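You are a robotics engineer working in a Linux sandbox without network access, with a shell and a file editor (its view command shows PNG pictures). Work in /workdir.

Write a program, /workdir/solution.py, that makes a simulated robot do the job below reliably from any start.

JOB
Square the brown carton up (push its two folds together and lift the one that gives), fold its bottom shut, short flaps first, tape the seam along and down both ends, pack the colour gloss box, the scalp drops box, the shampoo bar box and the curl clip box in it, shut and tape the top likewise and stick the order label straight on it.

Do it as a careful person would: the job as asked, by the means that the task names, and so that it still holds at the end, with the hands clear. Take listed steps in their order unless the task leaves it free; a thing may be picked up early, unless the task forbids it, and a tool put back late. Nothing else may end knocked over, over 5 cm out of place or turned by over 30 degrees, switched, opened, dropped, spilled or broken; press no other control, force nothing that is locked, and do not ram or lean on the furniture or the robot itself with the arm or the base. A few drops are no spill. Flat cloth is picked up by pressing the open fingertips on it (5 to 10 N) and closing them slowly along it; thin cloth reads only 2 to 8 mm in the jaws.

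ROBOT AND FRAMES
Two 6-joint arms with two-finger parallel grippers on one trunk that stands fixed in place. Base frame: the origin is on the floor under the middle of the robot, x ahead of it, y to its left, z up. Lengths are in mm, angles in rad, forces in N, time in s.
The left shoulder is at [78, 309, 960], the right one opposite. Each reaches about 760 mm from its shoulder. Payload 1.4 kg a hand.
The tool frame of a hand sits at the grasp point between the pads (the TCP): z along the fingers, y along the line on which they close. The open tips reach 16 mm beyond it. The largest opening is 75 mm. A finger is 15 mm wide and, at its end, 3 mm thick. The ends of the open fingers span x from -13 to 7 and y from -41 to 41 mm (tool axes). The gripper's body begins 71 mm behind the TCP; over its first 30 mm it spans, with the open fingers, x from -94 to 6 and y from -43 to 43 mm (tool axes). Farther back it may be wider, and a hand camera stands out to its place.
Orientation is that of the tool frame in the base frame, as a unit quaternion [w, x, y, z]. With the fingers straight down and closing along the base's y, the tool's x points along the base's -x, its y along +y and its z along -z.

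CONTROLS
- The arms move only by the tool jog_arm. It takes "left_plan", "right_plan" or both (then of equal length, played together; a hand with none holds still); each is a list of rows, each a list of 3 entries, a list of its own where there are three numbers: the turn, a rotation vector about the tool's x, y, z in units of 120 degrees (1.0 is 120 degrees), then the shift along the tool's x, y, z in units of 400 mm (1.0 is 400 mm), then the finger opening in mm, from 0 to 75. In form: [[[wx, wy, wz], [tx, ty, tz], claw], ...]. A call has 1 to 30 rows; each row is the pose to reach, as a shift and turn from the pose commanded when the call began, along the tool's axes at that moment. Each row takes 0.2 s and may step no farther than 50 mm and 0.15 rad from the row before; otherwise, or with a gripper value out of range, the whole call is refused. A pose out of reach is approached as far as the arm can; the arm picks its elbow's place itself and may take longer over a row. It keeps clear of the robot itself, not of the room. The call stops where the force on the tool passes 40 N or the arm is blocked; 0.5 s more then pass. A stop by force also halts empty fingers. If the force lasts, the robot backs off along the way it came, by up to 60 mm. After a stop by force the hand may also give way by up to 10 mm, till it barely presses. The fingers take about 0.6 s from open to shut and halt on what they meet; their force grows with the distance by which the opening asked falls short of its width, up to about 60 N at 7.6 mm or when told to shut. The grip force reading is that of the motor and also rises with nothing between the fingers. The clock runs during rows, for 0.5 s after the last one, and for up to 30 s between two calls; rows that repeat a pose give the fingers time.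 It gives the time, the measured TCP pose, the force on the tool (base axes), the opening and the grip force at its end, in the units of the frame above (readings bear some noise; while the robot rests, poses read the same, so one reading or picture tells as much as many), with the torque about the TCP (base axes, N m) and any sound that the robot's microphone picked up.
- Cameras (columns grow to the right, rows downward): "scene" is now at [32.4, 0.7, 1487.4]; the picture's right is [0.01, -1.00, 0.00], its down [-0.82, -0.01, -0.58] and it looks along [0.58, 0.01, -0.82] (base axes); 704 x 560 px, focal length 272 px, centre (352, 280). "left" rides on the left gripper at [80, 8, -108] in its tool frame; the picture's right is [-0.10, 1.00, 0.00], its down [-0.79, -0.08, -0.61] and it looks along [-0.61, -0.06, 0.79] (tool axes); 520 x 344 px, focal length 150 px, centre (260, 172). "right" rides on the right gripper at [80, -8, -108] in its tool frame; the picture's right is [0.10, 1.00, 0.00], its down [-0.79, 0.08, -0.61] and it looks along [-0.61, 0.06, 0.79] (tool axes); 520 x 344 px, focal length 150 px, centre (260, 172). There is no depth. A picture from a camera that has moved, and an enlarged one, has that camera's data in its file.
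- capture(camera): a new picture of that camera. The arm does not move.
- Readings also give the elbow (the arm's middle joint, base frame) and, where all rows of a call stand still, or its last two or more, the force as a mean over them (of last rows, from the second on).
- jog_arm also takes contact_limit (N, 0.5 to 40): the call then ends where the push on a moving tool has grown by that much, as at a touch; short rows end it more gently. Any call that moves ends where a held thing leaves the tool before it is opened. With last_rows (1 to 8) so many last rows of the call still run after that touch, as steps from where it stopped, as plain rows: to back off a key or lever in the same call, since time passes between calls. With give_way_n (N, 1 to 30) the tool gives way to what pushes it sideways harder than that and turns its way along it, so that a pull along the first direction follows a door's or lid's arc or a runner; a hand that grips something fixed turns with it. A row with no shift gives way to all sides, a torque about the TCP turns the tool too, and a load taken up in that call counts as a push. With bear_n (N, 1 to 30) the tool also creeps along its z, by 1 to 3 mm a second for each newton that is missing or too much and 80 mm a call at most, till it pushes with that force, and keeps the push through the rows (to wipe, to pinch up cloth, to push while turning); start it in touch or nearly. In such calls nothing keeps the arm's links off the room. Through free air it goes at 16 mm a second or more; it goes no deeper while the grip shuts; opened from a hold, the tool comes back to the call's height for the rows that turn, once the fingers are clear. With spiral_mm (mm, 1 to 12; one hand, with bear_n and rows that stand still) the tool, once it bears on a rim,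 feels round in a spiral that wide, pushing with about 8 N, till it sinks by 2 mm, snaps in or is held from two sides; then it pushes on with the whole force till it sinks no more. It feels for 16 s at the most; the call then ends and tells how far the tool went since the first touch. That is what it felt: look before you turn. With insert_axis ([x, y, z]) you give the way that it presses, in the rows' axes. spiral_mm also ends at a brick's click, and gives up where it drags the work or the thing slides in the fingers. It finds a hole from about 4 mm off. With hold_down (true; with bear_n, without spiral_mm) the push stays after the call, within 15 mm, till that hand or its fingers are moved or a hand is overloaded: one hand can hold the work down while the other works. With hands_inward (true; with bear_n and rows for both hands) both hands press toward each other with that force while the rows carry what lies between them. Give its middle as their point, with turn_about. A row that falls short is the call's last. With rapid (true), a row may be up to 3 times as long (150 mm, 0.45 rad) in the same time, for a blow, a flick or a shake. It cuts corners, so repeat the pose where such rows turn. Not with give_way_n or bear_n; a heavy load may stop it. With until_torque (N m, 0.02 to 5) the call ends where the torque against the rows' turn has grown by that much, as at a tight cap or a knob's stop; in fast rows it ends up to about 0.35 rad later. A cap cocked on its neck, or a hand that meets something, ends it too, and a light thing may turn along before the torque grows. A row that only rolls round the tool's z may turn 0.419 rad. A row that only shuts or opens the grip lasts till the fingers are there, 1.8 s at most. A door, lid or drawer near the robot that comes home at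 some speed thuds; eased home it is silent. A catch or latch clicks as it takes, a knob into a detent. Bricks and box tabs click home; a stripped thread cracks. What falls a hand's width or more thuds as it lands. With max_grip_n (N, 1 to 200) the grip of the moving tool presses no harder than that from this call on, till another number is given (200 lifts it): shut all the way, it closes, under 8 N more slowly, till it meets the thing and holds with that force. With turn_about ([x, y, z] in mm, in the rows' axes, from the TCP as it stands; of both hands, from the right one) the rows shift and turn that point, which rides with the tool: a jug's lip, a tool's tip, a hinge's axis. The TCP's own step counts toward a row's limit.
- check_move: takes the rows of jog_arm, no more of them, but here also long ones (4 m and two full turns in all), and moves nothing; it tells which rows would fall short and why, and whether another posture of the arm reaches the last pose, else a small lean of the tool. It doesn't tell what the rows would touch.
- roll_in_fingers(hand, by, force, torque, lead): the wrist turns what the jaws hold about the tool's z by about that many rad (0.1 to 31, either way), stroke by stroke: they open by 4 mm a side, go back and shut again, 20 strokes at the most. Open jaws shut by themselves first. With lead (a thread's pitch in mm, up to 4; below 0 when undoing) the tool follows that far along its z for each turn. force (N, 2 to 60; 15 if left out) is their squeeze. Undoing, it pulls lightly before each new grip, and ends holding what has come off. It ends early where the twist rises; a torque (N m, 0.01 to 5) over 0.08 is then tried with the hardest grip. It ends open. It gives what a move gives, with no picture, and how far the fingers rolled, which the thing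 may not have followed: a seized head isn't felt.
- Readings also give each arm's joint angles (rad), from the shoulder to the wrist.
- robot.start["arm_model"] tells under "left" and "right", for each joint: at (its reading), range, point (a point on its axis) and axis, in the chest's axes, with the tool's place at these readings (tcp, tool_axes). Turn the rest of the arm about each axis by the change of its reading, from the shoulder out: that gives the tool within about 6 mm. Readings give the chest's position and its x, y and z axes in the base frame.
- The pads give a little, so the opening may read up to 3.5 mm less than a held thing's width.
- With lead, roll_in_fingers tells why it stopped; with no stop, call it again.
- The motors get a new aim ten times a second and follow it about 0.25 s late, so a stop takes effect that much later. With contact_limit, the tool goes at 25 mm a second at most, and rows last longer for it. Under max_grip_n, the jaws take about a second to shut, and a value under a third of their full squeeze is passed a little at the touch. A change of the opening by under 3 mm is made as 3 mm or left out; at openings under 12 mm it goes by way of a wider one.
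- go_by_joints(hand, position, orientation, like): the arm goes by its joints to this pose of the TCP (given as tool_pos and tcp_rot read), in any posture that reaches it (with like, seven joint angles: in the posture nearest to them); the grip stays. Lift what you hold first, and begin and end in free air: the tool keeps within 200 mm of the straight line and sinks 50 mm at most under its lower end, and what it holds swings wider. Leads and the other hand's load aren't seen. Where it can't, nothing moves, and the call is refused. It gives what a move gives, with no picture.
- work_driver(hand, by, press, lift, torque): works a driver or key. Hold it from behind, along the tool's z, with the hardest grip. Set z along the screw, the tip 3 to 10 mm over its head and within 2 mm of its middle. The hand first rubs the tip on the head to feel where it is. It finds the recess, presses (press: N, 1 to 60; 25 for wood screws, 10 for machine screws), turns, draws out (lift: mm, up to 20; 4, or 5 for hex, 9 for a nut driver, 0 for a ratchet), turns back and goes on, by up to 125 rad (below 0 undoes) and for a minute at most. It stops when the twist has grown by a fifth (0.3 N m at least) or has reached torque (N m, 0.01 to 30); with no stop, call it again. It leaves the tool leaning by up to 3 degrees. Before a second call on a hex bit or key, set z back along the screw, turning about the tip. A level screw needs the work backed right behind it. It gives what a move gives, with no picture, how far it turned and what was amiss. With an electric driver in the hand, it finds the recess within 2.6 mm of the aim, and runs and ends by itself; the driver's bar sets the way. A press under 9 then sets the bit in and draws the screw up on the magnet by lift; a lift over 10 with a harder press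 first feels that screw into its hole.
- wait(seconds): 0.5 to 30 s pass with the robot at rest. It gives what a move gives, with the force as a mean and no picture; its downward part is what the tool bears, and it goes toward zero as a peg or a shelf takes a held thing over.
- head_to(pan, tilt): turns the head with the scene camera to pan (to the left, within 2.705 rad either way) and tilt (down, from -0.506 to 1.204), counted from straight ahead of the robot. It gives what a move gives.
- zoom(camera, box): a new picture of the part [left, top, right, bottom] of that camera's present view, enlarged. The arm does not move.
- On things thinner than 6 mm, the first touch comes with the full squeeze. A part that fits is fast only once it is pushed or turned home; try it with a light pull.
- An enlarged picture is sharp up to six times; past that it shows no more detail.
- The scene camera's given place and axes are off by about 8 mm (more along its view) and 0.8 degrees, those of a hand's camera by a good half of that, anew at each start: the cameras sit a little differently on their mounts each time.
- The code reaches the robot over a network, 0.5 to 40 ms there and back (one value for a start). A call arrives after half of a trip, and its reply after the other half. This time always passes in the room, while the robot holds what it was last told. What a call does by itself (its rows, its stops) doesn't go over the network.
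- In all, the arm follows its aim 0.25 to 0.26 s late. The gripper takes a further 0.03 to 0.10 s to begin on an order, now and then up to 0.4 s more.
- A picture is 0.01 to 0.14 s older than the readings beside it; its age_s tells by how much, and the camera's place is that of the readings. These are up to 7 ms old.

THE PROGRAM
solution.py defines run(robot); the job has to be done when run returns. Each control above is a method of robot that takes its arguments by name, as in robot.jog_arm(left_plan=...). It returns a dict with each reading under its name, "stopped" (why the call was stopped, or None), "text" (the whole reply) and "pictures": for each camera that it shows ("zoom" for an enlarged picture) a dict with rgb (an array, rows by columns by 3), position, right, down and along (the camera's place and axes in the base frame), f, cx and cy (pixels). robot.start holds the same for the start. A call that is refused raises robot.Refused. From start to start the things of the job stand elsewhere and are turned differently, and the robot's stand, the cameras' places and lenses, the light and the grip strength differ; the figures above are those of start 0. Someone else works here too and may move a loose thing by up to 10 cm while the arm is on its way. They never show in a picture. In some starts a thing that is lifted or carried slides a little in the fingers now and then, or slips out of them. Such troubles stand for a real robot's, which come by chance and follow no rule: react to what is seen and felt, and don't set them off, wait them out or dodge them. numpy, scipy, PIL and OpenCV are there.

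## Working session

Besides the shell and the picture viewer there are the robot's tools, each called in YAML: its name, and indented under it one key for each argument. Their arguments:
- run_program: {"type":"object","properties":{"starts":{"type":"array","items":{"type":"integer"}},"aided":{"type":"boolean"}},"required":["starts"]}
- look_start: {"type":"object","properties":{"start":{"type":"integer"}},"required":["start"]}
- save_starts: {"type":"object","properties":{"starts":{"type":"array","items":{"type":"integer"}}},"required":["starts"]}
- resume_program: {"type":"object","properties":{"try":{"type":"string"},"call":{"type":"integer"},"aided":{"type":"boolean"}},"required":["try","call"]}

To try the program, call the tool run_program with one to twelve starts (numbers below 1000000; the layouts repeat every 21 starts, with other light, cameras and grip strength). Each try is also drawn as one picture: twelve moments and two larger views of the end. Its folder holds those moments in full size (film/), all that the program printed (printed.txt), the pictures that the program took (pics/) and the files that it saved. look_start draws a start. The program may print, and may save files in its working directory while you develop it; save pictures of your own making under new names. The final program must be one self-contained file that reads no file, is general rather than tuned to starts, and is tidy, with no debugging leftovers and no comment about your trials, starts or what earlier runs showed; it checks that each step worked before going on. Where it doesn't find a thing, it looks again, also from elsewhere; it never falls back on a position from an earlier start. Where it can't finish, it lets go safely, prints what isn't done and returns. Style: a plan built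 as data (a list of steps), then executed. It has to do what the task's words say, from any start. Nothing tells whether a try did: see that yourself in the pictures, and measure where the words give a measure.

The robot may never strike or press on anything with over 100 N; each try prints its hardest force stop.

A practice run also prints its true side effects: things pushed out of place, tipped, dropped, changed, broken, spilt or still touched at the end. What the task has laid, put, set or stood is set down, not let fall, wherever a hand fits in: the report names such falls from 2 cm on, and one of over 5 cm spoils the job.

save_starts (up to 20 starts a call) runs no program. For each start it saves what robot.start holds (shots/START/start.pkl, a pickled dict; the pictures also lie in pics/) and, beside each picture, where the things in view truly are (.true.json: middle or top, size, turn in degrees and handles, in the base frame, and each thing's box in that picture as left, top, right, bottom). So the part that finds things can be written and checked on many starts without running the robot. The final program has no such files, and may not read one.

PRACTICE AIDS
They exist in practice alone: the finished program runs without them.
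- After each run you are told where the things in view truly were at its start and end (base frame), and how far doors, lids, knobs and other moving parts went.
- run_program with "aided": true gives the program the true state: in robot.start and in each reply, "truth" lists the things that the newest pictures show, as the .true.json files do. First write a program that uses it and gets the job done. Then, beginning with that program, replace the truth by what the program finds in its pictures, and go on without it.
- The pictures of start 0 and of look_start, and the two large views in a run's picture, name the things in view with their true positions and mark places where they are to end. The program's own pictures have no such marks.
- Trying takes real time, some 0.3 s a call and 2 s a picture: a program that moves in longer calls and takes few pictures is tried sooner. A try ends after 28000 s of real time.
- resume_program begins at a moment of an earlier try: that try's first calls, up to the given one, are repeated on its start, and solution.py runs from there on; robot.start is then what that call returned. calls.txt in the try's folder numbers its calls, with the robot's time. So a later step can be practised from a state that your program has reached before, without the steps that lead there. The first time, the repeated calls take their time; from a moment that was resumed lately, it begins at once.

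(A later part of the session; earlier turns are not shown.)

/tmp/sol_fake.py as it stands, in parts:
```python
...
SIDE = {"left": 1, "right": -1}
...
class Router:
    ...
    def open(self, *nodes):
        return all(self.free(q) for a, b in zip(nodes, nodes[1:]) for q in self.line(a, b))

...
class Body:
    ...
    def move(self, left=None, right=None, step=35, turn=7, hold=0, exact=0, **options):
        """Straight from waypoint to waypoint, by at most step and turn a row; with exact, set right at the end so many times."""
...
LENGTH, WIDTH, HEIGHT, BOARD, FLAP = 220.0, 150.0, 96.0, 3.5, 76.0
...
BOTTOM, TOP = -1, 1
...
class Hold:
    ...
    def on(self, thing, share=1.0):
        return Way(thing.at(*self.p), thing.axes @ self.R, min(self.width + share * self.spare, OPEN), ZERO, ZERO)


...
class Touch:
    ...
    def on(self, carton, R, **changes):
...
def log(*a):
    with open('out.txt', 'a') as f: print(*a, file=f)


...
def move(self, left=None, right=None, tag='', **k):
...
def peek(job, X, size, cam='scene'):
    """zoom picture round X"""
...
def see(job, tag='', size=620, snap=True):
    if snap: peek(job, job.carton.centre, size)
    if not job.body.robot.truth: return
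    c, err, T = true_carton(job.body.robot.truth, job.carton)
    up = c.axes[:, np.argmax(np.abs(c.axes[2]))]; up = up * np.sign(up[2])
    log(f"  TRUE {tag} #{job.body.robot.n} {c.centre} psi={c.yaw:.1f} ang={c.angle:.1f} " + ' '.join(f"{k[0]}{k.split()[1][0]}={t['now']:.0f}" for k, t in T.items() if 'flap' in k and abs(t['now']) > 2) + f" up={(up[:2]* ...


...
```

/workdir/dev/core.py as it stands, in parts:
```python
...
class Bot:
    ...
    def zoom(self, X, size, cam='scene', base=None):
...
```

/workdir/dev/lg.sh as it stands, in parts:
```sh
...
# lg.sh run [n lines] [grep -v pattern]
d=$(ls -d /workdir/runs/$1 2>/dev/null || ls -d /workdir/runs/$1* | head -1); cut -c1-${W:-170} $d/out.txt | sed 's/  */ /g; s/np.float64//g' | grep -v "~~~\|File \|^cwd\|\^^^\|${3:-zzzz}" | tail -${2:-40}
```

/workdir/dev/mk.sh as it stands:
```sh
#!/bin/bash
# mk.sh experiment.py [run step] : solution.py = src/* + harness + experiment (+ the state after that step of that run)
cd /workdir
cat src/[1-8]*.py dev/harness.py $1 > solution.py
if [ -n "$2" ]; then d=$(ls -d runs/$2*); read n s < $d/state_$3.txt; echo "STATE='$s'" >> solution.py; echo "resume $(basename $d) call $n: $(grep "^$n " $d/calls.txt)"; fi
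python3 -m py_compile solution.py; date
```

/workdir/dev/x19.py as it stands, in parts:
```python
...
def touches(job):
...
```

```bash
cd /workdir && for s in 38 40 41 43; do echo "--- $s"; awk '/^== square/{f=1} f' runs/090_start$s/out.txt | grep -v "^aim\|trace [5-9]\|trace 1[0-9]" | cut -c1-170 | head -24; done
```

```text
--- 38
== square done #208 t=399.8 cpu=27.5
  seen #209 [454.5  33.9 818.5] psi=97.9 ang=91.0  s=[0.65, 0.65] moved=[0.3 0.1] -0.2
  TRUE  #209 [458.6  34.4 818.7] psi=98.2 ang=91.1  up=[0. 0.] n=11
hold right (-50, -40, 1) [ 419.9 -150.    95. ] 0.62
  !! reach  right 0.02
  !! reach  right 0.02
  clamped #218 t=431.6 r tip=[366.9  85.  912. ] e=[2.6 1.4 7.3] re=[ 0.1 -1.1  0.3] w=3.1
  led #219 t=437.4 r tip=[497.8 -84.4 985.7] e=[ 6.  -2.4 22. ] re=[-0.1 -4.   0. ] w=3.1
  ?? led #219 r e=[ 6.  -2.4 22. ] p=[497.9 -94.6 998. ] q=[0.14, 0.68, 1.12, 1.22, 0.89, 1.64] dq=[ 0.3  1.8  2.1 -0.3 -0.7  0.4] cmd=[-0.2  3.3  0.9  2.3 -1.6  0.1] apa
  set #221 t=440.1 r tip=[504.8 -82.  984.7] e=[12.4 -0.1 39.9] re=[ 0.3 -6.7 -0.1] w=3.1
  ?? set #221 r e=[12.4 -0.1 39.9] p=[504.2 -92.3 996.9] q=[0.15, 0.67, 1.15, 1.15, 0.89, 1.65] dq=[ 0.1  3.   3.9 -0.2 -0.6  0. ] cmd=[ 0.2  4.5  4.3 -0.7 -1.6  0.7] apa
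  ??  #222 r e=[15.2  8.3 41.5] p=[507.  -83.9 998.5] q=[0.15, 0.67, 1.18, 1.09, 0.83, 1.64] dq=[-0.2  2.7  2.7  3.2  2.6  0.3] cmd=[-0.1  4.2  3.1  2.6  1.7  0.9] apart=
  seen #224 [439.1 -95.  864. ] psi=93.4 ang=88.3  s=[0.2, 0.42, 0.32] moved=[19.2 55. ] -1.6
  TRUE  #224 [ 441.8 -108.5  864. ] psi=93.6 ang=77.4  up=[-0. -0.] n=11
== stand done #224 t=442.8 cpu=9.5
  seen #225 [439.2 -94.9 864. ] psi=93.5 ang=88.4  s=[0.42, 0.42] moved=[0.1 0.1] 0.1
  TRUE  #225 [ 441.8 -108.5  864. ] psi=93.6 ang=77.4  up=[-0. -0.] n=11
fold {'left': (('left', -1), 0.0), 'right': (('right', -1), 0.0)}
  seen #232 [439.  -95.1 864. ] psi=93.2 ang=88.5  s=[0.41, 0.4] moved=[-0.2 -0.3] -0.3
  TRUE  #232 [ 441.7 -108.5  864. ] psi=93.6 ang=77.4  up=[0. 0.] n=11
  near #235 t=468.4 l tip=[431.8  30.7 955. ] e=[-0.6 -1.4  0.8] re=[-0.  0.  0.] w=38.1
  near #235 t=468.4 r tip=[ 440.9 -222.8  954.1] e=[-4.9  0.6 -1.6] re=[-0.3  1.6 -0.1] w=37.8
  ?? near #235 r e=[-4.9  0.6 -1.6] p=[ 439.9 -230.3  968.2] q=[0.08, 0.33, 1.5, 1.2, 1.09, -1.51] dq=[-0.2 -0.4  0.3 -1.4 -0.2 -0.3] cmd=[ 0.3  1.1 -0.9  1.1  0.6 -0.7] 
  trace 1 f=1.0 lag=-3 l a=9 e=[-1. -1. -2.] r a=9 e=[-1.  2.  0.]
--- 40
== square done #230 t=419.7 cpu=15.8
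  seen #231 [ 445.1 -222.3  818.4] psi=74.0 ang=92.2  s=[0.56, 0.56] moved=[-0.1 -0.1] 0.1
  TRUE  #231 [ 454.3 -223.7  818.7] psi=74.1 ang=90.9  up=[0. 0.] n=11
hold left (-50, 50, 1) [ 419.4 -150.   105. ] 0.79
  ??  #236 r e=[1.3 1.3 6.6] p=[ 171.3 -558.7 1006.6] q=[-1.17, 0.17, 1.53, 1.41, 1.57, -0.13] dq=[-0.2  1.4  0.1 -0.   0.3 -0. ] cmd=[-0.6 -1.1  1.  -0.9 -0.9  0.4] apar
  clamped #239 t=445.9 l tip=[ 374.9 -163.   909.7] e=[-0.1 -2.9  4.6] re=[-0.1 -1.2 -0.4] w=2.9
  led #240 t=451.1 l tip=[486.8 -90.2 961.8] e=[ 3.6  0.6 -3.7] re=[ 1.  -0.8  0.4] w=3.0
  set #242 t=453.7 l tip=[486.  -93.7 953.2] e=[ 2.9 -2.6  6.2] re=[-1.  -0.9  0.1] w=3.0
  ?? set #242 l e=[ 2.9 -2.6  6.2] p=[482.7 -81.7 963.2] q=[0.62, 0.68, 1.18, 0.51, 1.06, -0.48] dq=[ 0.   0.2  0.3  0.9  0.2 -0.3] cmd=[-0.2 -1.3  2.4  2.1  0.9 -1. ] ap
  seen #245 [ 421.3 -149.   864. ] psi=105.0 ang=85.8  s=[0.52, 0.52, 0.36] moved=[1.9 1. ] -0.0
  TRUE  #245 [ 428. -149.  864.] psi=105.6 ang=86.3  up=[ 0. -0.] n=11
== stand done #245 t=456.1 cpu=7.7
  seen #246 [ 421.  -148.9  864. ] psi=105.1 ang=85.8  s=[0.53, 0.53] moved=[-0.3  0.1] 0.2
  TRUE  #246 [ 428. -149.  864.] psi=105.6 ang=86.3  up=[ 0. -0.] n=11
fold {'left': (('left', -1), 0.0), 'right': (('right', -1), 0.0)}
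  seen #253 [ 421.  -148.9  864. ] psi=105.1 ang=85.8  s=[0.52, 0.51] moved=[0. 0.] 0.0
  TRUE  #253 [ 428. -149.  864.] psi=105.6 ang=86.3  up=[0. 0.] n=11
  near #256 t=477.8 l tip=[379.9 -18.8 940.2] e=[ -8.7   6.5 -13.7] re=[ 1.6  2.  -0. ] w=37.6
  near #256 t=477.8 r tip=[ 453.1 -274.2  956.7] e=[-0.7 -0.9  0.3] re=[ 0.3 -0.  -0.1] w=38.0
  ?? near #256 l e=[ -8.7   6.5 -13.7] p=[378.4  -9.1 952.8] q=[0.66, 0.35, 1.61, 0.67, 1.13, -0.59] dq=[-0.1 -0.1 -2.1 -0.4 -0.1 -0. ] cmd=[ 0.3  1.6  0.2 -0.6 -0.7  0.9
  trace 1 f=1.0 lag=2 l a=9 e=[ 1. -0. -0.] r a=9 e=[ 0. -3. -0.]
  trace 2 f=1.1 lag=-1 l a=18 e=[-2. -1. -3.] r a=18 e=[ 1. -1.  1.]
  trace 3 f=1.1 lag=-8 l a=27 e=[-2. -5. -5.] r a=27 e=[-0.  4.  2.]
  trace 4 f=0.7 lag=2 l a=36 e=[-2. -2. -1.] r a=36 e=[4. 1. 6.]
--- 41
== square done #251 t=494.4 cpu=51.1
  seen #252 [ 514.8 -140.1  818.5] psi=73.6 ang=91.4  s=[0.53, 0.53] moved=[-0.2 -0.1] -0.1
  TRUE  #252 [ 518.7 -139.1  818.7] psi=73.9 ang=91.1  up=[0.1 0. ] n=11
hold left (-50, 40, 1) [ 433.7 -100.   105. ] 1.0
  clamped #260 t=519.1 l tip=[450.2 -80.2 911.9] e=[ 2.7 -3.2  7.3] re=[-0.  -1.4 -0.1] w=3.1
  led #261 t=524.3 l tip=[502.8 -35.2 960.5] e=[ 5.4  4.5 -3.1] re=[ 1.2 -1.   0.5] w=3.1
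  set #263 t=527.0 l tip=[497.6 -41.2 949.2] e=[ 0.4 -1.1  4.3] re=[-0.4 -0.6 -0.1] w=3.1
  seen #266 [433.4 -90.9 864. ] psi=105.2 ang=86.4  s=[0.57, 0.57, 0.35] moved=[-0.3  9.1] 0.2
  TRUE  #266 [437.6 -90.5 864. ] psi=105.4 ang=86.9  up=[-0.  0.] n=11
== stand done #266 t=529.6 cpu=8.0
  seen #267 [433.5 -91.  864. ] psi=105.1 ang=86.4  s=[0.57, 0.56] moved=[ 0.1 -0. ] -0.0
  TRUE  #267 [437.6 -90.5 864. ] psi=105.4 ang=86.9  up=[-0.  0.] n=11
fold {'left': (('left', -1), 0.0), 'right': (('right', -1), 0.0)}
  seen #274 [433.8 -90.9 864. ] psi=105.0 ang=86.5  s=[0.56, 0.56] moved=[0.3 0. ] -0.1
  TRUE  #274 [437.5 -90.5 864. ] psi=105.4 ang=86.9  up=[0. 0.] n=11
  near #277 t=551.8 l tip=[399.5  33.  951.1] e=[-2.3  0.6 -3.1] re=[ 0.4  0.4 -0.3] w=38.5
  near #277 t=551.8 r tip=[ 466.4 -214.4  955. ] e=[-0.   0.8 -0.9] re=[ 0.  -0.1  0.1] w=38.1
  trace 1 f=1.0 lag=-1 l a=9 e=[ 2.  1. -0.] r a=9 e=[-0.  2. -1.]
  trace 2 f=1.0 lag=-7 l a=18 e=[ 2. -1. -2.] r a=18 e=[-0.  6. -0.]
  trace 3 f=0.7 lag=-4 l a=27 e=[ 1. -2. -3.] r a=27 e=[4. 4. 4.]
  trace 4 f=0.5 lag=0 l a=36 e=[-1.  3. -3.] r a=36 e=[2. 4. 4.]
  seen #315 [500.  -38.1 864. ] psi=-179.4 ang=93.2 fb=20 bb=4 s=[0.29, 0.32, 0.37, 0.44, 0.3, 0.37, 0.43, 0.45, 0.42, 0.46] moved=[66.2 52.8] 75.6
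  TRUE  #315 [406.1   4.  864. ] psi=137.0 ang=93.2  up=[0. 0.] n=2
MISHAP short the short flaps do not stay down # 315
--- 43
== square done #180 t=355.6 cpu=28.0
  seen #181 [440.5 -38.7 818.5] psi=78.3 ang=90.6  s=[0.66, 0.66] moved=[-0.1  0. ] 0.1
  TRUE  #181 [442.  -41.5 818.7] psi=78.0 ang=91.1  up=[-0.1  0. ] n=10
hold right (-50, -40, 1) [ 418.4 -130.    95. ] 0.65
  ??  #187 r e=[-1.4  1.  -5.2] p=[298.6  43.3 890. ] q=[1.1, 0.55, 2.72, -1.45, 2.14, 1.87] dq=[-0.3 -1.   0.2  0.2 -0.1  0. ] cmd=[-0.7  0.5 -0.9  1.5  0.9  0.9] apart=
  clamped #190 t=388.9 r tip=[371.6  38.3 907.1] e=[-0.5  0.4  2.6] re=[-0.1 -0.2  0.2] w=3.2
  led #191 t=394.4 r tip=[525.  -62.8 998.8] e=[32.2 -0.4 34.9] re=[ -0.1 -16.5   1.6] w=3.7
  ?? led #191 r e=[32.2 -0.4 34.9] p=[ 522.7  -73.1 1010.9] q=[0.2, 0.66, 1.11, 1.03, 0.93, 1.67] dq=[ 0.2  3.   2.   9.1 -2.9  3.2] cmd=[-0.1  4.4  1.1 10.5 -3.7  2.4] a
  set #193 t=397.1 r tip=[530.1 -60.6 987. ] e=[37.   1.8 42. ] re=[  0.3 -18.3   1.8] w=4.1
  ?? set #193 r e=[37.   1.8 42. ] p=[527.4 -71.  999. ] q=[0.2, 0.66, 1.16, 0.94, 0.93, 1.66] dq=[ 0.1  3.3  2.7  9.9 -2.8  3.4] cmd=[ 0.6  4.7  3.3 11.3 -3.7  4.3] apar
  ??  #194 r e=[24.7  3.3 35.2] p=[515.1 -69.4 992.2] q=[0.2, 0.67, 1.18, 0.99, 0.89, 1.68] dq=[ 0.1  2.8  1.8  7.  -0.6  2.2] cmd=[ 0.6  4.3  2.4  8.4 -1.5  3.1] apart=5
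  seen #200 [ 597.1 -126.6  864. ] psi=89.5 ang=90.5  s=[0.26, 0.35, 0.3, 0.32, 0.46, 0.4] moved=[178.7   3.4] -5.5
  TRUE  #200 [454.  -98.5 865.4] psi=83.2 ang=90.5  up=[ 0.5 -2. ] n=3
== stand done #200 t=409.7 cpu=32.1
  seen #205 [ 597.1 -126.6  864. ] psi=89.5 ang=90.5  s=[0.35, 0.35, 0.44, 0.34] moved=[ 0. -0.] -0.0
  TRUE  #205 [454.  -98.5 865.4] psi=83.2 ang=90.5  up=[ 0.5 -1.9] n=3
MISHAP short no way to stand the carton up # 205
```

```bash
cd /workdir && cat > dev/x25.py <<'E'
def work_through(job, touches, R):
    body = job.body
    for h in SIDE: peek(job, body.arms[h].tip, 200, h)
    for a, push in ((0, 0.3), (2, 1), (4, 1.5), (6, 2), (9, 2.6), (12, 3.3), (15, 4), (18, 4), (24, 4)):
        ways = {h: course[1].on(job.carton, R[h], push=push, angle=a) for h, course in touches.items()}
        body.move(**ways, step=5, hold=1)
        log(f'  a={a}', *[f"{h[0]} tip={body.arms[h].tip} e={(body.arms[h].p - ways[h].p).round()}" for h in SIDE])
        see(job)
        if a in (4, 12):
            for h in SIDE: peek(job, body.arms[h].tip, 200, h)
    raise SystemError
STEPS=[('stand',stand_up),('short',fold_short,BOTTOM)]
E
dev/mk.sh dev/x25.py 090_start35 stand
```

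```text
resume 090_start35 call 292: 292 581.6 s zoom
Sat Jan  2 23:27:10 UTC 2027
```

resume_program:
  try: "090_start35"
  call: 292
  aided: true

```text
start 35: the program ran to its end; ended at 612 s after 42 calls; force stops 0; side effects: po carton left bottom is still touched; po carton right bottom is still touched; picture: runs/091_start35/film.png
truly, at the start (base frame, mm): brown carton middle [527.0, -153.0, 742.0], turned -84.0 degrees; colour gloss box middle [578.0, 162.0, 758.0], turned -60.0 degrees; brown carton inside top [485.0, -158.0, 818.0], turned -84.0 degrees; scalp drops box middle [428.0, 216.0, 758.0], turned -29.0 degrees; shampoo bar box middle [444.0, 47.0, 755.0], turned -62.0 degrees; curl clip box middle [621.0, 45.0, 752.0], turned -40.0 degrees; order label middle [718.0, 123.0, 815.0], turned -94.0 degrees; brown carton left bottom flap middle [441.0, -127.0, 748.0], turned to 0.0 degrees (shut 90.0, open 0.0); brown carton front bottom flap middle [441.0, -162.0, 742.0], turned to 0.0 degrees (shut 90.0, open 0.0); brown carton left wall middle [523.0, -118.0, 748.0], turned to 2.0 degrees (shut 90.0, open 0.0); brown carton back bottom flap middle [457.0, -311.0, 751.0], turned to 0.0 degrees (shut 90.0, open 0.0); brown carton back wall middle [542.0, -302.0, 751.0], turned to 178.0 degrees (shut 90.0, open 0.0); brown carton left top flap middle [605.0, -110.0, 748.0], turned to 0.0 degrees (shut 90.0, open 0.0); brown carton front top flap middle [613.0, -144.0, 742.0], turned to 0.0 degrees (shut 90.0, open 0.0); brown carton back top flap middle [628.0, -293.0, 751.0], turned to 0.0 degrees (shut 90.0, open 0.0)
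truly, at the end (base frame, mm): brown carton middle [335.0, -169.0, 864.0], turned -43.0 degrees; colour gloss box middle [578.0, 162.0, 758.0], turned -60.0 degrees; brown carton inside top [388.0, -113.0, 906.0], turned -43.0 degrees; scalp drops box middle [428.0, 216.0, 758.0], turned -29.0 degrees; shampoo bar box middle [441.0, 325.0, 755.0], turned -86.0 degrees; curl clip box middle [442.0, 102.0, 752.0], turned -119.0 degrees; order label middle [718.0, 123.0, 815.0], turned -94.0 degrees; brown carton right bottom flap middle [489.0, -228.0, 946.0], turned to 7.6 degrees (shut 90.0, open 0.0); brown carton left bottom flap middle [330.0, -80.0, 946.0], turned to 4.5 degrees (shut 90.0, open 0.0); brown carton right wall middle [490.0, -233.0, 864.0], turned to 52.7 degrees (shut 90.0, open 0.0); brown carton back bottom flap middle [486.0, -140.0, 950.0], turned to -2.6 degrees (shut 90.0, open 0.0); brown carton left wall middle [330.0, -78.0, 864.0], turned to 52.7 degrees (shut 90.0, open 0.0); brown carton front bottom flap middle [334.0, -169.0, 950.0], turned to -0.8 degrees (shut 90.0, open 0.0); brown carton back wall middle [485.0, -142.0, 864.0], turned to 127.3 degrees (shut 90.0, open 0.0); brown carton right top flap middle [490.0, -233.0, 782.0], turned to -0.0 degrees (shut 90.0, open 0.0); brown carton left top flap middle [330.0, -78.0, 781.0], turned to 0.0 degrees (shut 90.0, open 0.0)
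truly, parts that move: brown carton left bottom flap turns from 90 (shut) to 0 (open) degrees: 0 at the start, -0.1 to 7.6 on the way, 4.5 at the end; brown carton front bottom flap turns from 90 (shut) to 0 (open) degrees: 0 at the start, -0.8 to 0.1 on the way, -0.8 at the end; brown carton left wall turns from 90 (shut) to 0 (open) degrees: 2 at the start, 2 to 135 on the way, 52.7 at the end; brown carton back bottom flap turns from 90 (shut) to 0 (open) degrees: 0 at the start, -8.9 to 1.3 on the way, -2.6 at the end; brown carton back wall turns from 90 (shut) to 0 (open) degrees: 178 at the start, 45 to 178 on the way, 127.3 at the end; brown carton left top flap turns from 90 (shut) to 0 (open) degrees: 0 at the start, 0 to 0 on the way, 0 at the end; brown carton front top flap turns from 90 (shut) to 0 (open) degrees: 0 at the start, 0 to 2.1 on the way, 1.4 at the end; brown carton back top flap turns from 90 (shut) to 0 (open) degrees: 0 at the start, 0 to 0 on the way, 0 at the end
failed in short
```

```bash
cd /workdir && grep -v "^aim" runs/091_start35/out.txt | cut -c1-170 | tail -24; cat dev/last.sh; ls runs/091_start35/pics | tail -22 | tr '\n' ' '
```

```text
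  TRUE  #320 [ 438.6 -149.6  864. ] psi=105.4 ang=84.7 lb=5 rb=7 up=[0. 0.] n=11
  a=9 l tip=[400.1 -38.8 954. ] e=[2. 1. 0.] r tip=[ 459.4 -256.3  955.3] e=[ 0.  1. -0.]
  TRUE  #322 [ 439.  -151.2  864. ] psi=105.2 ang=83.8 lb=6 rb=10 up=[-0. -0.] n=11
  a=12 l tip=[399.3 -43.9 953.8] e=[ 1. -1.  0.] r tip=[ 459.3 -253.   955.5] e=[0. 1. 0.]
  TRUE  #324 [ 442.2 -150.7  864. ] psi=116.3 ang=73.0 lb=8 rb=10 up=[ 0. -0.] n=11
  a=15 l tip=[396.9 -46.3 952.4] e=[-2. -1. -0.] r tip=[ 458.3 -246.3  955.5] e=[-0.  5.  1.]
  TRUE  #330 [ 426.6 -151.   864. ] psi=125.1 ang=64.0 rb=9 lb=6 up=[-0. -0.] n=11
  a=18 l tip=[402.4 -52.8 952.8] e=[ 3. -5.  0.] r tip=[ 458.4 -245.8  955.4] e=[0. 3. 1.]
  TRUE  #332 [ 419.6 -154.7  864. ] psi=129.8 ang=59.1 rb=8 lb=6 bb=-2 up=[-0. -0.] n=11
  a=24 l tip=[400.5 -57.5 949. ] e=[-0. -4. -2.] r tip=[ 457.5 -238.1  954.4] e=[0. 6. 2.]
  TRUE  #334 [ 410.  -155.5  864. ] psi=136.5 ang=52.7 rb=8 lb=4 bb=-3 up=[-0. -0.] n=11
Traceback (most recent call last):
  File "solution.py", line 2839, in run
    if not g.get('RETRY'): step(job, *args)
                           ~~~~^^^^^^^^^^^^
  File "solution.py", line 2252, in fold_short
    fold(job, [(0, [bending(job.carton, (name, end), stages(0, 148)) for name in SHORT])])
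    ~~~~^^^^^^^^^^^^^^^^^^^^^^^^^^^^^^^^^^^^^^^^^^^^^^^^^^^^^^^^^^^^^^^^^^^^^^^^^^^^^^^^^^
  File "solution.py", line 2229, in fold
    last = work_through(job, touches, R)
  File "solution.py", line 2887, in work_through
    raise SystemError
SystemError

#!/bin/bash
# usage: last.sh ncols scale [first count] ; montage of zooms of last run
d=$(ls -d /workdir/runs/*/ | tail -1); [ -n "$RUN" ] && d=/workdir/runs/$RUN/
python3 - "$d" "$@" <<'PY'
import sys,glob,os
from PIL import Image, ImageDraw
d=sys.argv[1]; n=int(sys.argv[2]); s=float(sys.argv[3])
fs=sorted(glob.glob(d+'pics/*zoom.png'))
if len(sys.argv)>4:
    a=int(sys.argv[4]); fs=fs[a:]
    if len(sys.argv)>5: fs=fs[:int(sys.argv[5])]
w=int(704*s); h=max(int(w*Image.open(f).height/Image.open(f).width) for f in fs)
W=Image.new('RGB',(w*n,h*((len(fs)+n-1)//n)))
for j,f in enumerate(fs):
    im=Image.open(f).convert("RGB"); im=im.rotate(180) if im.width==520 and os.environ.get("FLIP") else im; im=im.resize((w,int(im.height*w/im.width)),Image.LANCZOS); ImageDraw.Draw(im).text((3,3),f.split('/')[-1][:-9],fill=(0,255,255))
    W.paste(im,(w*(j%n),h*(j//n)))
W.save('/workdir/v/a.png'); print(d,len(fs))
PY
361_zoom.json 361_zoom.png 363_zoom.json 363_zoom.png 365_zoom.json 365_zoom.png 367_zoom.json 367_zoom.png 368_left.json 368_left.png 369_zoom.json 369_zoom.png 370_right.json 370_right.png 371_zoom.json 371_zoom.png 373_zoom.json 373_zoom.png 375_zoom.json 375_zoom.png 377_zoom.json 377_zoom.png 
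```

```bash
cd /workdir && grep -v "^aim" runs/091_start35/out.txt | cut -c1-170 | head -16; python3 - <<'E'
from PIL import Image
import glob
fs=sorted(glob.glob('/workdir/runs/091_start35/pics/*zoom.png'))
fs=[f for f in fs if Image.open(f).width==520][-6:]
W=Image.new('RGB',(1560,688))
for j,f in enumerate(fs): W.paste(Image.open(f).convert('RGB'),(520*(j//2),344*(j%2)))
W.save('/workdir/v/a.png'); print(fs)
E
```

```text
cwd /workdir/runs/091_start35 ['2.63 times; it has an f, cx and cy of its own', 'arm_model', 'chest axes', 'chest position', 'head pan, tilt', 'left_elbow', 'left_force',
  seen #293 [ 428.3 -148.1  864. ] psi=105.6 ang=85.8  s=[0.47, 0.47] moved=[0. 0.] 0.0
  TRUE  #293 [ 438.9 -150.   864. ] psi=105.5 ang=85.9  up=[0. 0.] n=11
fold {'left': (('left', -1), 0.0), 'right': (('right', -1), 0.0)}
  ??  #299 l e=[-2.5  2.  -4. ] p=[387.6   1.6 962.4] q=[0.62, 0.35, 1.58, 0.67, 1.12, -0.62] dq=[ 0.   0.1 -0.8  0.1  0.   0.2] cmd=[ 0.5 -2.   1.1 -1.1  1.   0.9] apart
  seen #300 [ 428.3 -148.1  864. ] psi=105.6 ang=85.8  s=[0.47, 0.46] moved=[0. 0.] 0.0
  TRUE  #300 [ 439. -150.  864.] psi=105.5 ang=85.9  up=[0. 0.] n=11
  near #303 t=601.3 l tip=[393.5 -25.  952.8] e=[-1.6  0.2 -1.4] re=[-0.   0.3  0. ] w=38.4
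  near #303 t=601.3 r tip=[ 462.8 -271.4  956.7] e=[0.6 0.6 0.8] re=[ 0.1 -0.4  0.1] w=37.9
  a=0 l tip=[397.3 -31.8 953.5] e=[ 1.  0. -1.] r tip=[ 461.8 -265.5  956.3] e=[ 1. -0.  0.]
  TRUE  #310 [ 438.7 -148.5  864. ] psi=105.6 ang=85.3  up=[0. 0.] n=11
  a=2 l tip=[397.5 -32.8 954. ] e=[ 1.  1. -0.] r tip=[ 461.8 -264.1  956.2] e=[ 1. -1.  0.]
  TRUE  #312 [ 438.8 -148.5  864. ] psi=105.6 ang=85.2 rb=3 up=[-0. -0.] n=11
  a=4 l tip=[398.5 -35.5 953.3] e=[ 1.  0. -1.] r tip=[ 460.2 -261.1  956.1] e=[0. 0. 0.]
  TRUE  #314 [ 438.6 -149.9  864. ] psi=105.5 ang=84.8 lb=4 rb=6 up=[-0. -0.] n=11
  a=6 l tip=[398.  -36.1 953.2] e=[ 0.  1. -1.] r tip=[ 460.1 -259.5  956.2] e=[0. 0. 0.]
['/workdir/runs/091_start35/pics/348_zoom.png', '/workdir/runs/091_start35/pics/350_zoom.png', '/workdir/runs/091_start35/pics/359_zoom.png', '/workdir/runs/091_start35/pics/361_zoom.png', '/workdir/runs/091_start35/pics/369_zoom.png', '/workdir/runs/091_start35/pics/371_zoom.png']
```

View /workdir/v/a.png

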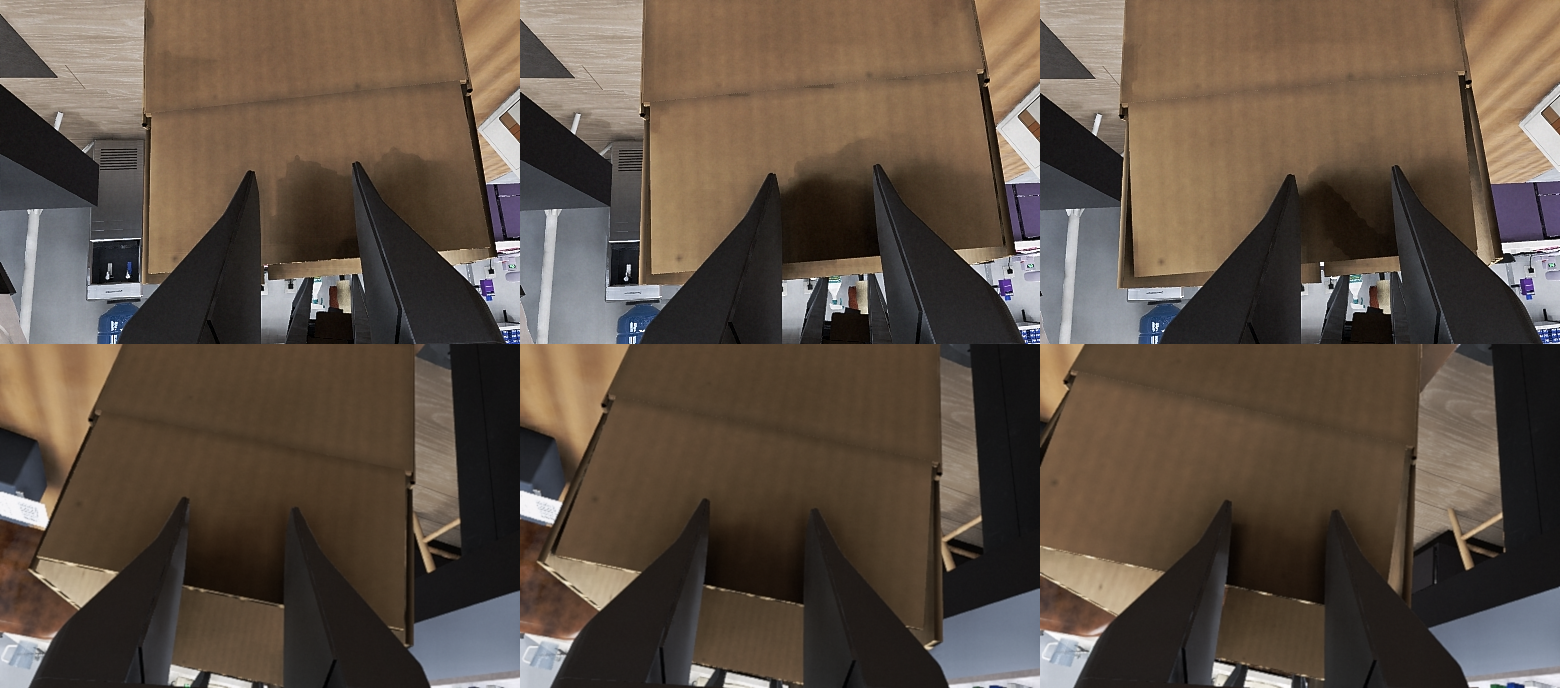

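```bash
cd /workdir && for d in runs/089_start*; do echo $(basename $d) $(awk '/^== stand/{f=1} f' $d/out.txt | awk '/^== short/{exit} 1' | grep "^aim" | tail -1 | sed 's/np.float64//g' | cut -c10-150) $(awk '/^== stand/{f=1} f' $d/out.txt | awk '/^== short/{exit} 1' | grep TRUE | sed -n '1p;$p' | grep -o "psi=[^ ]* ang=[^ ]*"); done
cat > dev/x25.py <<'E'
def work_through(job, touches, R):
    body = job.body
    body.move(**{h: replace(course[1].on(job.carton, R[h], push=-7, angle=0), grip=0.0) for h, course in touches.items()}, hold=3)
    for a, push in ((0, 0.3), (4, 1.5), (9, 2.6), (12, 3.3), (15, 4), (18, 4), (24, 4), (30, 4)):
        ways = {h: replace(course[1].on(job.carton, R[h], push=push, angle=a), grip=0.0) for h, course in touches.items()}
        body.move(**ways, step=5, hold=1)
        log(f'  a={a}', *[f"{h[0]} tip={body.arms[h].tip} e={(body.arms[h].p - ways[h].p).round()}" for h in SIDE])
        see(job)
    raise SystemError
STEPS=[('stand',stand_up),('short',fold_short,BOTTOM)]
E
dev/mk.sh dev/x25.py 090_start35 stand
```

```text
089_start21
089_start22
089_start23 [('l', (0.64), [-0.0, -0.41, -0.91], [0.0, 0.91, -0.41]), ('r', 0.56, [0.0, 0.41, -0.91], [-0.0, -0.91, -0.41])] psi=104.7 ang=88.1 psi=103.6 ang=87.8
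089_start24 [('l', (0.64), [-0.0, -0.41, -0.91], [0.0, 0.91, -0.41]), ('r', 0.58, [0.0, 0.41, -0.91], [-0.0, -0.91, -0.41])] psi=104.8 ang=86.8 psi=74.4 ang=81.4
089_start25 [('l', (0.64), [-0.0, -0.41, -0.91], [0.0, 0.91, -0.41]), ('r', (0.64), [0.0, 0.41, -0.91], [-0.0, -0.91, -0.41])] psi=105.3 ang=86.6 psi=103.6 ang=87.9
089_start26 [('l', (0.64), [-0.0, -0.41, -0.91], [0.0, 0.91, -0.41]), ('r', 0.44, [0.0, 0.41, -0.91], [-0.0, -0.91, -0.41])] psi=105.1 ang=87.2 psi=103.6 ang=87.8
089_start27 [('l', (0.63), [0.2, -0.35, -0.91], [-0.46, 0.79, -0.41]), ('r', (0.55), [0.2, 0.35, -0.91], [-0.46, -0.79, -0.41])] psi=105.3 ang=86.7 psi=104.0 ang=87.4
089_start28
089_start29 [('l', (0.6), [0.2, -0.35, -0.91], [-0.46, 0.79, -0.41]), ('r', (0.51), [0.2, 0.35, -0.91], [-0.46, -0.79, -0.41])] psi=104.8 ang=85.3 psi=105.3 ang=87.5
089_start30 [('l', (0.64), [-0.0, -0.41, -0.91], [0.0, 0.91, -0.41]), ('r', 0.46, [0.0, 0.41, -0.91], [-0.0, -0.91, -0.41])] psi=105.6 ang=85.6 psi=104.0 ang=87.9
089_start31 [('l', (0.64), [-0.0, -0.41, -0.91], [0.0, 0.91, -0.41]), ('r', (0.64), [0.0, 0.41, -0.91], [-0.0, -0.91, -0.41])] psi=105.9 ang=84.9 psi=105.9 ang=84.9
089_start32
resume 090_start35 call 292: 292 581.6 s zoom
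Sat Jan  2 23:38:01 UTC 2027
```

resume_program:
  try: "090_start35"
  call: 292
  aided: true

```text
start 35: the program ran to its end; ended at 612 s after 29 calls; force stops 0; side effects: po carton left bottom is still touched; po carton back bottom is still touched; po carton right bottom is still touched; picture: runs/092_start35/film.png
truly, at the start (base frame, mm): brown carton middle [527.0, -153.0, 742.0], turned -84.0 degrees; colour gloss box middle [578.0, 162.0, 758.0], turned -60.0 degrees; brown carton inside top [485.0, -158.0, 818.0], turned -84.0 degrees; scalp drops box middle [428.0, 216.0, 758.0], turned -29.0 degrees; shampoo bar box middle [444.0, 47.0, 755.0], turned -62.0 degrees; curl clip box middle [621.0, 45.0, 752.0], turned -40.0 degrees; order label middle [718.0, 123.0, 815.0], turned -94.0 degrees; brown carton left bottom flap middle [441.0, -127.0, 748.0], turned to 0.0 degrees (shut 90.0, open 0.0); brown carton front bottom flap middle [441.0, -162.0, 742.0], turned to 0.0 degrees (shut 90.0, open 0.0); brown carton left wall middle [523.0, -118.0, 748.0], turned to 2.0 degrees (shut 90.0, open 0.0); brown carton back bottom flap middle [457.0, -311.0, 751.0], turned to 0.0 degrees (shut 90.0, open 0.0); brown carton back wall middle [542.0, -302.0, 751.0], turned to 178.0 degrees (shut 90.0, open 0.0); brown carton left top flap middle [605.0, -110.0, 748.0], turned to 0.0 degrees (shut 90.0, open 0.0); brown carton front top flap middle [613.0, -144.0, 742.0], turned to 0.0 degrees (shut 90.0, open 0.0); brown carton back top flap middle [628.0, -293.0, 751.0], turned to 0.0 degrees (shut 90.0, open 0.0)
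truly, at the end (base frame, mm): brown carton middle [344.0, -160.0, 864.0], turned -44.0 degrees; colour gloss box middle [578.0, 162.0, 758.0], turned -60.0 degrees; brown carton inside top [398.0, -105.0, 906.0], turned -44.0 degrees; scalp drops box middle [428.0, 216.0, 758.0], turned -29.0 degrees; shampoo bar box middle [441.0, 325.0, 755.0], turned -86.0 degrees; curl clip box middle [442.0, 102.0, 752.0], turned -119.0 degrees; order label middle [718.0, 123.0, 815.0], turned -94.0 degrees; brown carton right bottom flap middle [499.0, -225.0, 946.0], turned to 6.6 degrees (shut 90.0, open 0.0); brown carton left bottom flap middle [341.0, -74.0, 946.0], turned to 2.9 degrees (shut 90.0, open 0.0); brown carton right wall middle [500.0, -229.0, 864.0], turned to 50.3 degrees (shut 90.0, open 0.0); brown carton back bottom flap middle [497.0, -140.0, 950.0], turned to -2.3 degrees (shut 90.0, open 0.0); brown carton left wall middle [341.0, -72.0, 864.0], turned to 50.3 degrees (shut 90.0, open 0.0); brown carton front bottom flap middle [344.0, -161.0, 950.0], turned to -0.7 degrees (shut 90.0, open 0.0); brown carton back wall middle [496.0, -141.0, 864.0], turned to 129.7 degrees (shut 90.0, open 0.0); brown carton right top flap middle [499.0, -229.0, 782.0], turned to -0.0 degrees (shut 90.0, open 0.0); brown carton left top flap middle [341.0, -72.0, 782.0], turned to 0.0 degrees (shut 90.0, open 0.0)
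truly, parts that move: brown carton left bottom flap turns from 90 (shut) to 0 (open) degrees: 0 at the start, -0.1 to 8.8 on the way, 2.9 at the end; brown carton front bottom flap turns from 90 (shut) to 0 (open) degrees: 0 at the start, -0.7 to 0 on the way, -0.7 at the end; brown carton left wall turns from 90 (shut) to 0 (open) degrees: 2 at the start, 2 to 85.9 on the way, 50.3 at the end; brown carton back bottom flap turns from 90 (shut) to 0 (open) degrees: 0 at the start, -2.4 to 1.3 on the way, -2.3 at the end; brown carton back wall turns from 90 (shut) to 0 (open) degrees: 178 at the start, 94.1 to 178 on the way, 129.7 at the end; brown carton left top flap turns from 90 (shut) to 0 (open) degrees: 0 at the start, 0 to 0 on the way, 0 at the end; brown carton front top flap turns from 90 (shut) to 0 (open) degrees: 0 at the start, 0 to 1.3 on the way, 1 at the end; brown carton back top flap turns from 90 (shut) to 0 (open) degrees: 0 at the start, -0.1 to 0 on the way, -0.1 at the end
failed in short
```

```bash
cd /workdir && grep "^  a=\|TRUE" runs/092_start35/out.txt | cut -c1-170 | tail -16
```

```text
  a=0 l tip=[397.7 -29.8 957.8] e=[1. 2. 4.] r tip=[ 464.2 -266.7  956.6] e=[ 3. -2.  1.]
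  TRUE  #307 [ 439. -149.  864.] psi=105.6 ang=85.5  up=[-0. -0.] n=12
  a=4 l tip=[398.6 -34.5 956.8] e=[1. 1. 3.] r tip=[ 461.8 -262.8  955.5] e=[ 2. -1. -0.]
  TRUE  #309 [ 438.8 -149.8  864. ] psi=105.2 ang=85.3 lb=2 rb=4 up=[-0.  0.] n=12
  a=9 l tip=[398.6 -37.8 955.3] e=[0. 2. 1.] r tip=[ 460.9 -256.7  956.2] e=[1. 0. 1.]
  TRUE  #311 [ 438.8 -149.8  864. ] psi=105.2 ang=85.3 lb=6 rb=9 up=[-0.  0.] n=12
  a=12 l tip=[402.2 -41.7 957.6] e=[3. 1. 4.] r tip=[ 461.  -255.6  955.7] e=[ 2. -1.  1.]
  TRUE  #313 [ 439. -151.  864.] psi=105.1 ang=84.4 rb=10 lb=9 up=[-0. -0.] n=12
  a=15 l tip=[400.1 -46.8 955.5] e=[ 1. -2.  3.] r tip=[ 459.9 -247.9  955.1] e=[1. 4. 1.]
  TRUE  #315 [ 440.1 -149.8  864. ] psi=123.1 ang=64.1 lb=6 rb=9 up=[0. 0.] n=12
  a=18 l tip=[403.2 -50.7 955.3] e=[ 3. -3.  3.] r tip=[ 460.9 -245.8  955.6] e=[3. 3. 2.]
  TRUE  #317 [ 436.5 -150.7  864. ] psi=125.7 ang=60.3 rb=8 lb=5 up=[-0. -0.] n=12
  a=24 l tip=[399.6 -54.8 949.4] e=[-1. -2. -1.] r tip=[ 459.7 -239.9  955.3] e=[2. 4. 3.]
  TRUE  #319 [ 425.2 -151.8  864. ] psi=132.9 ang=55.1 rb=8 lb=5 bb=-2 up=[0. 0.] n=12
  a=30 l tip=[400.8 -59.4 947.3] e=[-1. -2. -1.] r tip=[ 459.  -235.6  953.2] e=[2. 4. 3.]
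  TRUE  #321 [ 420.1 -150.5  864. ] psi=135.9 ang=50.3 rb=7 lb=3 bb=-2 up=[-0. -0.] n=12
```

```bash
cd /workdir
awk '/^== stand/{f=1} f' runs/090_start36/out.txt | grep -v "^aim" | cut -c1-120 | head -34 | tail -27; echo; awk '/^== stand/{f=1} f' runs/090_start34/out.txt | awk '/^== short/{exit} 1' | grep -v "^aim" | cut -c1-120 | tail -14
```

```text
  near #224 t=427.2 r tip=[ 452.7 -269.4  954.7] e=[-1.5  0.  -1.6] re=[-0.2  0.4 -0.4] w=38.1
  ?? near #224 l e=[-3.9  4.6 -7.8] p=[382.4  -7.2 958.6] q=[0.63, 0.36, 1.59, 0.66, 1.13, -0.6] dq=[ 0.2  0.1 -1.5  0.2
  trace 1 f=1.0 lag=0 l a=9 e=[0. 1. 0.] r a=9 e=[ 1.  0. -2.]
  trace 2 f=1.0 lag=4 l a=18 e=[ 3.  3. -1.] r a=18 e=[ 1. -2. -1.]
  trace 3 f=1.2 lag=8 l a=27 e=[ 2.  8. -5.] r a=27 e=[ 0. -4. -0.]
  trace 3 f=1.5 lag=4 l a=27 e=[-1.  5. -4.] r a=27 e=[-0. -2. -1.]
  trace 4 f=1.7 lag=3 l a=36 e=[-2.  4. -3.] r a=36 e=[-0. -2. -1.]
  trace 5 f=1.8 lag=3 l a=45 e=[-3.  6. -5.] r a=45 e=[ 0. -3. -0.]
  trace 6 f=1.9 lag=4 l a=54 e=[-4. 10. -6.] r a=54 e=[-1. -5.  0.]
  trace 7 f=2.1 lag=6 l a=63 e=[-4. 13. -4.] r a=63 e=[ -1. -10.  -1.]
  trace 8 f=2.3 lag=11 l a=72 e=[-4. 15.  1.] r a=72 e=[ -0. -15.   1.]
  trace 8 f=2.8 lag=8 l a=72 e=[-3. 15.  0.] r a=72 e=[  0. -14.  -2.]
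  trace 8 f=3.1 lag=7 l a=72 e=[-2. 13. -1.] r a=72 e=[ -0. -15.  -1.]
  trace 8 f=3.3 lag=5 l a=72 e=[-1. 13. -2.] r a=72 e=[  1. -14.  -2.]
  trace 9 f=3.5 lag=-69 l a=81 e=[-28.  16. -66.] r a=81 e=[-14.   2.  -7.]
  seen #247 [ 427.3 -123.3  864. ] psi=105.5 ang=88.0 fb=-2 rb=49 lb=49 s=[0.51, 0.51, 0.49, 0.5, 0.48] moved=[ 6.3 21.7
  TRUE  #247 [ 426.6 -123.8  864. ] psi=105.6 ang=88.0  up=[ 0. -0.] n=2
== short done #247 t=461.4 cpu=19.0
  seen #251 [ 427.5 -123.2  864. ] psi=105.7 ang=87.7 rb=49 lb=49 s=[0.5, 0.51, 0.51, 0.51, 0.5] moved=[0.2 0.1] 0.2
  TRUE  #251 [ 426.6 -123.9  864. ] psi=105.9 ang=87.7  up=[ 0. -0.] n=2
fold {'left': (('front', -1), 0.0), 'right': (('back', -1), 0.0)}
  no route left [(40, 173), (39, 12)] 10 1 [-1.12, 0.23, 1.51, 1.4, 1.57, -0.07] [1.24, 0.52, 1.87, -0.2, 2.11, -0.62]
  no route left [(40, 173), (39, 12)] 10 1 [-1.12, 0.23, 1.51, 1.4, 1.57, -0.07] [1.24, 0.52, 1.87, -0.2, 2.11, -0.62]
  seen #260 [ 427.5 -123.2  864. ] psi=105.7 ang=87.7 rb=49 lb=49 s=[0.47, 0.46] moved=[0. 0.] 0.0
  TRUE  #260 [ 427. -124.  864.] psi=105.6 ang=87.6 lb=88 rb=53 up=[0. 0.] n=11
  near #263 t=536.8 l tip=[ 341.1 -148.4  900.1] e=[-0.5 -0.8  0.3] re=[ 0.1 -0.  -0.3] w=0.0
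  near #263 t=536.8 r tip=[ 514.6 -103.7  964.4] e=[-0.1  1.2 -1.5] re=[-0.1  0.1  0.2] w=0.0

  trace 8 f=1.4 lag=9 l a=72 e=[-3. 10.  2.] r a=72 e=[ -1. -10.   2.]
  trace 8 f=1.7 lag=5 l a=72 e=[-3.  9.  0.] r a=72 e=[ -1. -10.  -1.]
  trace 9 f=2.0 lag=1 l a=81 e=[-2.  8.  0.] r a=81 e=[ -1. -11.  -2.]
  trace 10 f=2.0 lag=-33 l a=90 e=[-10.   4. -21.] r a=90 e=[ -4. -10. -12.]
  trace 11 f=0.7 lag=-20 l a=99 e=[ -3.   0. -12.] r a=99 e=[-4. -9. -7.]
  trace 12 f=0.5 lag=-1 l a=108 e=[ 1. -1.  4.] r a=108 e=[-4. -7. -4.]
  trace 13 f=0.5 lag=5 l a=117 e=[ 2. -2.  8.] r a=117 e=[-4. -6. -1.]
  trace 14 f=0.7 lag=5 l a=126 e=[ 0. -2.  4.] r a=126 e=[-2. -1.  0.]
  trace 15 f=0.9 lag=-2 l a=135 e=[-0.  0.  2.] r a=135 e=[-4. -3. -3.]
  trace 16 f=0.8 lag=-2 l a=144 e=[-0.  1. -2.] r a=144 e=[-4.  1. -2.]
  trace 17 f=0.7 lag=1 l a=148 e=[-1. -1. -1.] r a=148 e=[-3.  0. -1.]
  trace 18 f=0.7 lag=-0 l a=148 e=[-1. -1. -1.] r a=148 e=[-3. -0. -1.]
  seen #329 [ 431.1 -149.3  864. ] psi=107.0 ang=87.0 fb=-2 rb=89 lb=89 s=[0.49, 0.48, 0.46, 0.46, 0.42] moved=[11.5  1.
  TRUE  #329 [ 439.1 -151.4  864. ] psi=107.3 ang=87.4  up=[ 0. -0.] n=4
```

```bash
cd /workdir && for s in 25 27 31; do echo "-- $s"; awk '/^== stand/{f=1} f' runs/089_start$s/out.txt | awk '/^== short/{exit} 1' | grep "trace\|STOP\|TEXT" | cut -c3-90 | awk 'NR>=5 && NR<=15'; done; sed -n '/^230 /,/^246 /p' runs/090_start36/calls.txt | tr '\n' ';'; ls runs/090_start36/film
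```

```text
-- 25
trace 4 f=1.7 lag=1 l a=36 e=[ 1.  1. -3.] r a=36 e=[ 2. -1.  1.]
trace 5 f=1.8 lag=-5 l a=45 e=[ 1. -1. -3.] r a=45 e=[ 2.  1. -2.]
trace 6 f=1.6 lag=3 l a=54 e=[0. 2. 0.] r a=54 e=[ 2. -0.  2.]
trace 7 f=1.7 lag=-1 l a=63 e=[ 1.  5. -2.] r a=63 e=[ 2. -4. -3.]
trace 8 f=1.6 lag=3 l a=72 e=[ 0.  9. -1.] r a=72 e=[ 2. -9. -2.]
trace 9 f=1.7 lag=1 l a=81 e=[ 0. 11. -0.] r a=81 e=[  2. -12.  -2.]
trace 10 f=1.8 lag=-5 l a=90 e=[-1. 11. -6.] r a=90 e=[  1. -11.   2.]
trace 11 f=1.6 lag=-15 l a=99 e=[-3.  4. -6.] r a=99 e=[ 0. -9. -7.]
trace 12 f=1.0 lag=-11 l a=108 e=[-0.  1. -4.] r a=108 e=[-1. -5. -6.]
trace 13 f=0.6 lag=-4 l a=117 e=[ 1. -0. -1.] r a=117 e=[ 0.  0. -4.]
trace 14 f=0.5 lag=7 l a=126 e=[ 2. -6.  3.] r a=126 e=[ 2.  3. -1.]
-- 27
trace 4 f=1.6 lag=-2 l a=36 e=[ 2.  4. -5.] r a=36 e=[ 0.  2. -1.]
trace 5 f=1.5 lag=-7 l a=45 e=[ 2.  2. -6.] r a=45 e=[ 1.  3. -2.]
trace 6 f=1.2 lag=-1 l a=54 e=[ 2.  5. -4.] r a=54 e=[-1. -1. -2.]
trace 7 f=1.2 lag=3 l a=63 e=[-0. 11. -1.] r a=63 e=[-3. -4. -2.]
trace 8 f=1.3 lag=7 l a=72 e=[-2. 14. -1.] r a=72 e=[-4. -9.  0.]
trace 8 f=1.6 lag=5 l a=72 e=[-1. 14. -1.] r a=72 e=[-3. -8. -1.]
trace 9 f=1.8 lag=-13 l a=81 e=[-2. 15. -7.] r a=81 e=[-5. -8. -9.]
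trace 10 f=1.3 lag=-7 l a=90 e=[-2. 17. -4.] r a=90 e=[-4. -7. -2.]
trace 11 f=1.0 lag=-5 l a=99 e=[-1. 13.  1.] r a=99 e=[-4. -8. -3.]
trace 12 f=0.8 lag=-3 l a=108 e=[ 1.  1. -2.] r a=108 e=[-2. -7.  1.]
trace 13 f=0.7 lag=-3 l a=117 e=[ 1. -0. -3.] r a=117 e=[-0. -0. -1.]
-- 31
trace 4 f=1.5 lag=4 l a=36 e=[ 1. -2.  2.] r a=36 e=[ 0. -6. -0.]
trace 5 f=1.6 lag=2 l a=45 e=[ 2. -2.  1.] r a=45 e=[ 1. -5. -0.]
trace 6 f=1.7 lag=3 l a=54 e=[ 2. -3.  1.] r a=54 e=[ 1. -5.  1.]
trace 7 f=1.8 lag=4 l a=63 e=[2. 2. 1.] r a=63 e=[ 1. -8. -2.]
trace 8 f=2.0 lag=6 l a=72 e=[3. 8. 3.] r a=72 e=[  1. -12.  -2.]
TEXT 270 left hand out of reach, approached as far as the arm can: row 1 (row 1: the arm
TEXT 271 left hand out of reach, approached as far as the arm can: row 1 (row 1: the arm
TEXT 272 left hand out of reach, approached as far as the arm can: row 1 (row 1: the arm
TEXT 273 left hand out of reach, approached as far as the arm can: row 1 (row 1: the arm
trace 12 f=0.9 lag=-38 l a=108 e=[-12.  -1. -22.] r a=108 e=[-17.   1. -19.]
trace 13 f=0.5 lag=-31 l a=117 e=[ -9.  -4. -21.] r a=117 e=[-12.   4. -18.]
230 434.3 s jog_arm;231 435.4 s jog_arm;232 436.8 s jog_arm;233 437.9 s jog_arm;234 438.9 s jog_arm;235 439.8 s jog_arm;236 440.7 s jog_arm;237 441.9 s jog_arm;238 447.4 s wait;239 449.1 s jog_arm;240 450.1 s jog_arm;241 451.0 s jog_arm;242 452.0 s jog_arm;243 458.2 s jog_arm;244 459.9 s jog_arm;245 460.6 s go_by_joints;246 461.4 s go_by_joints;00_0s.png
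01_45s.png
02_97s.png
03_164s.png
04_280s.png
05_447s.png
06_814s.png
07_1020s.png
08_1263s.png
09_1593s.png
10_1983s.png
11_2443s.png
```

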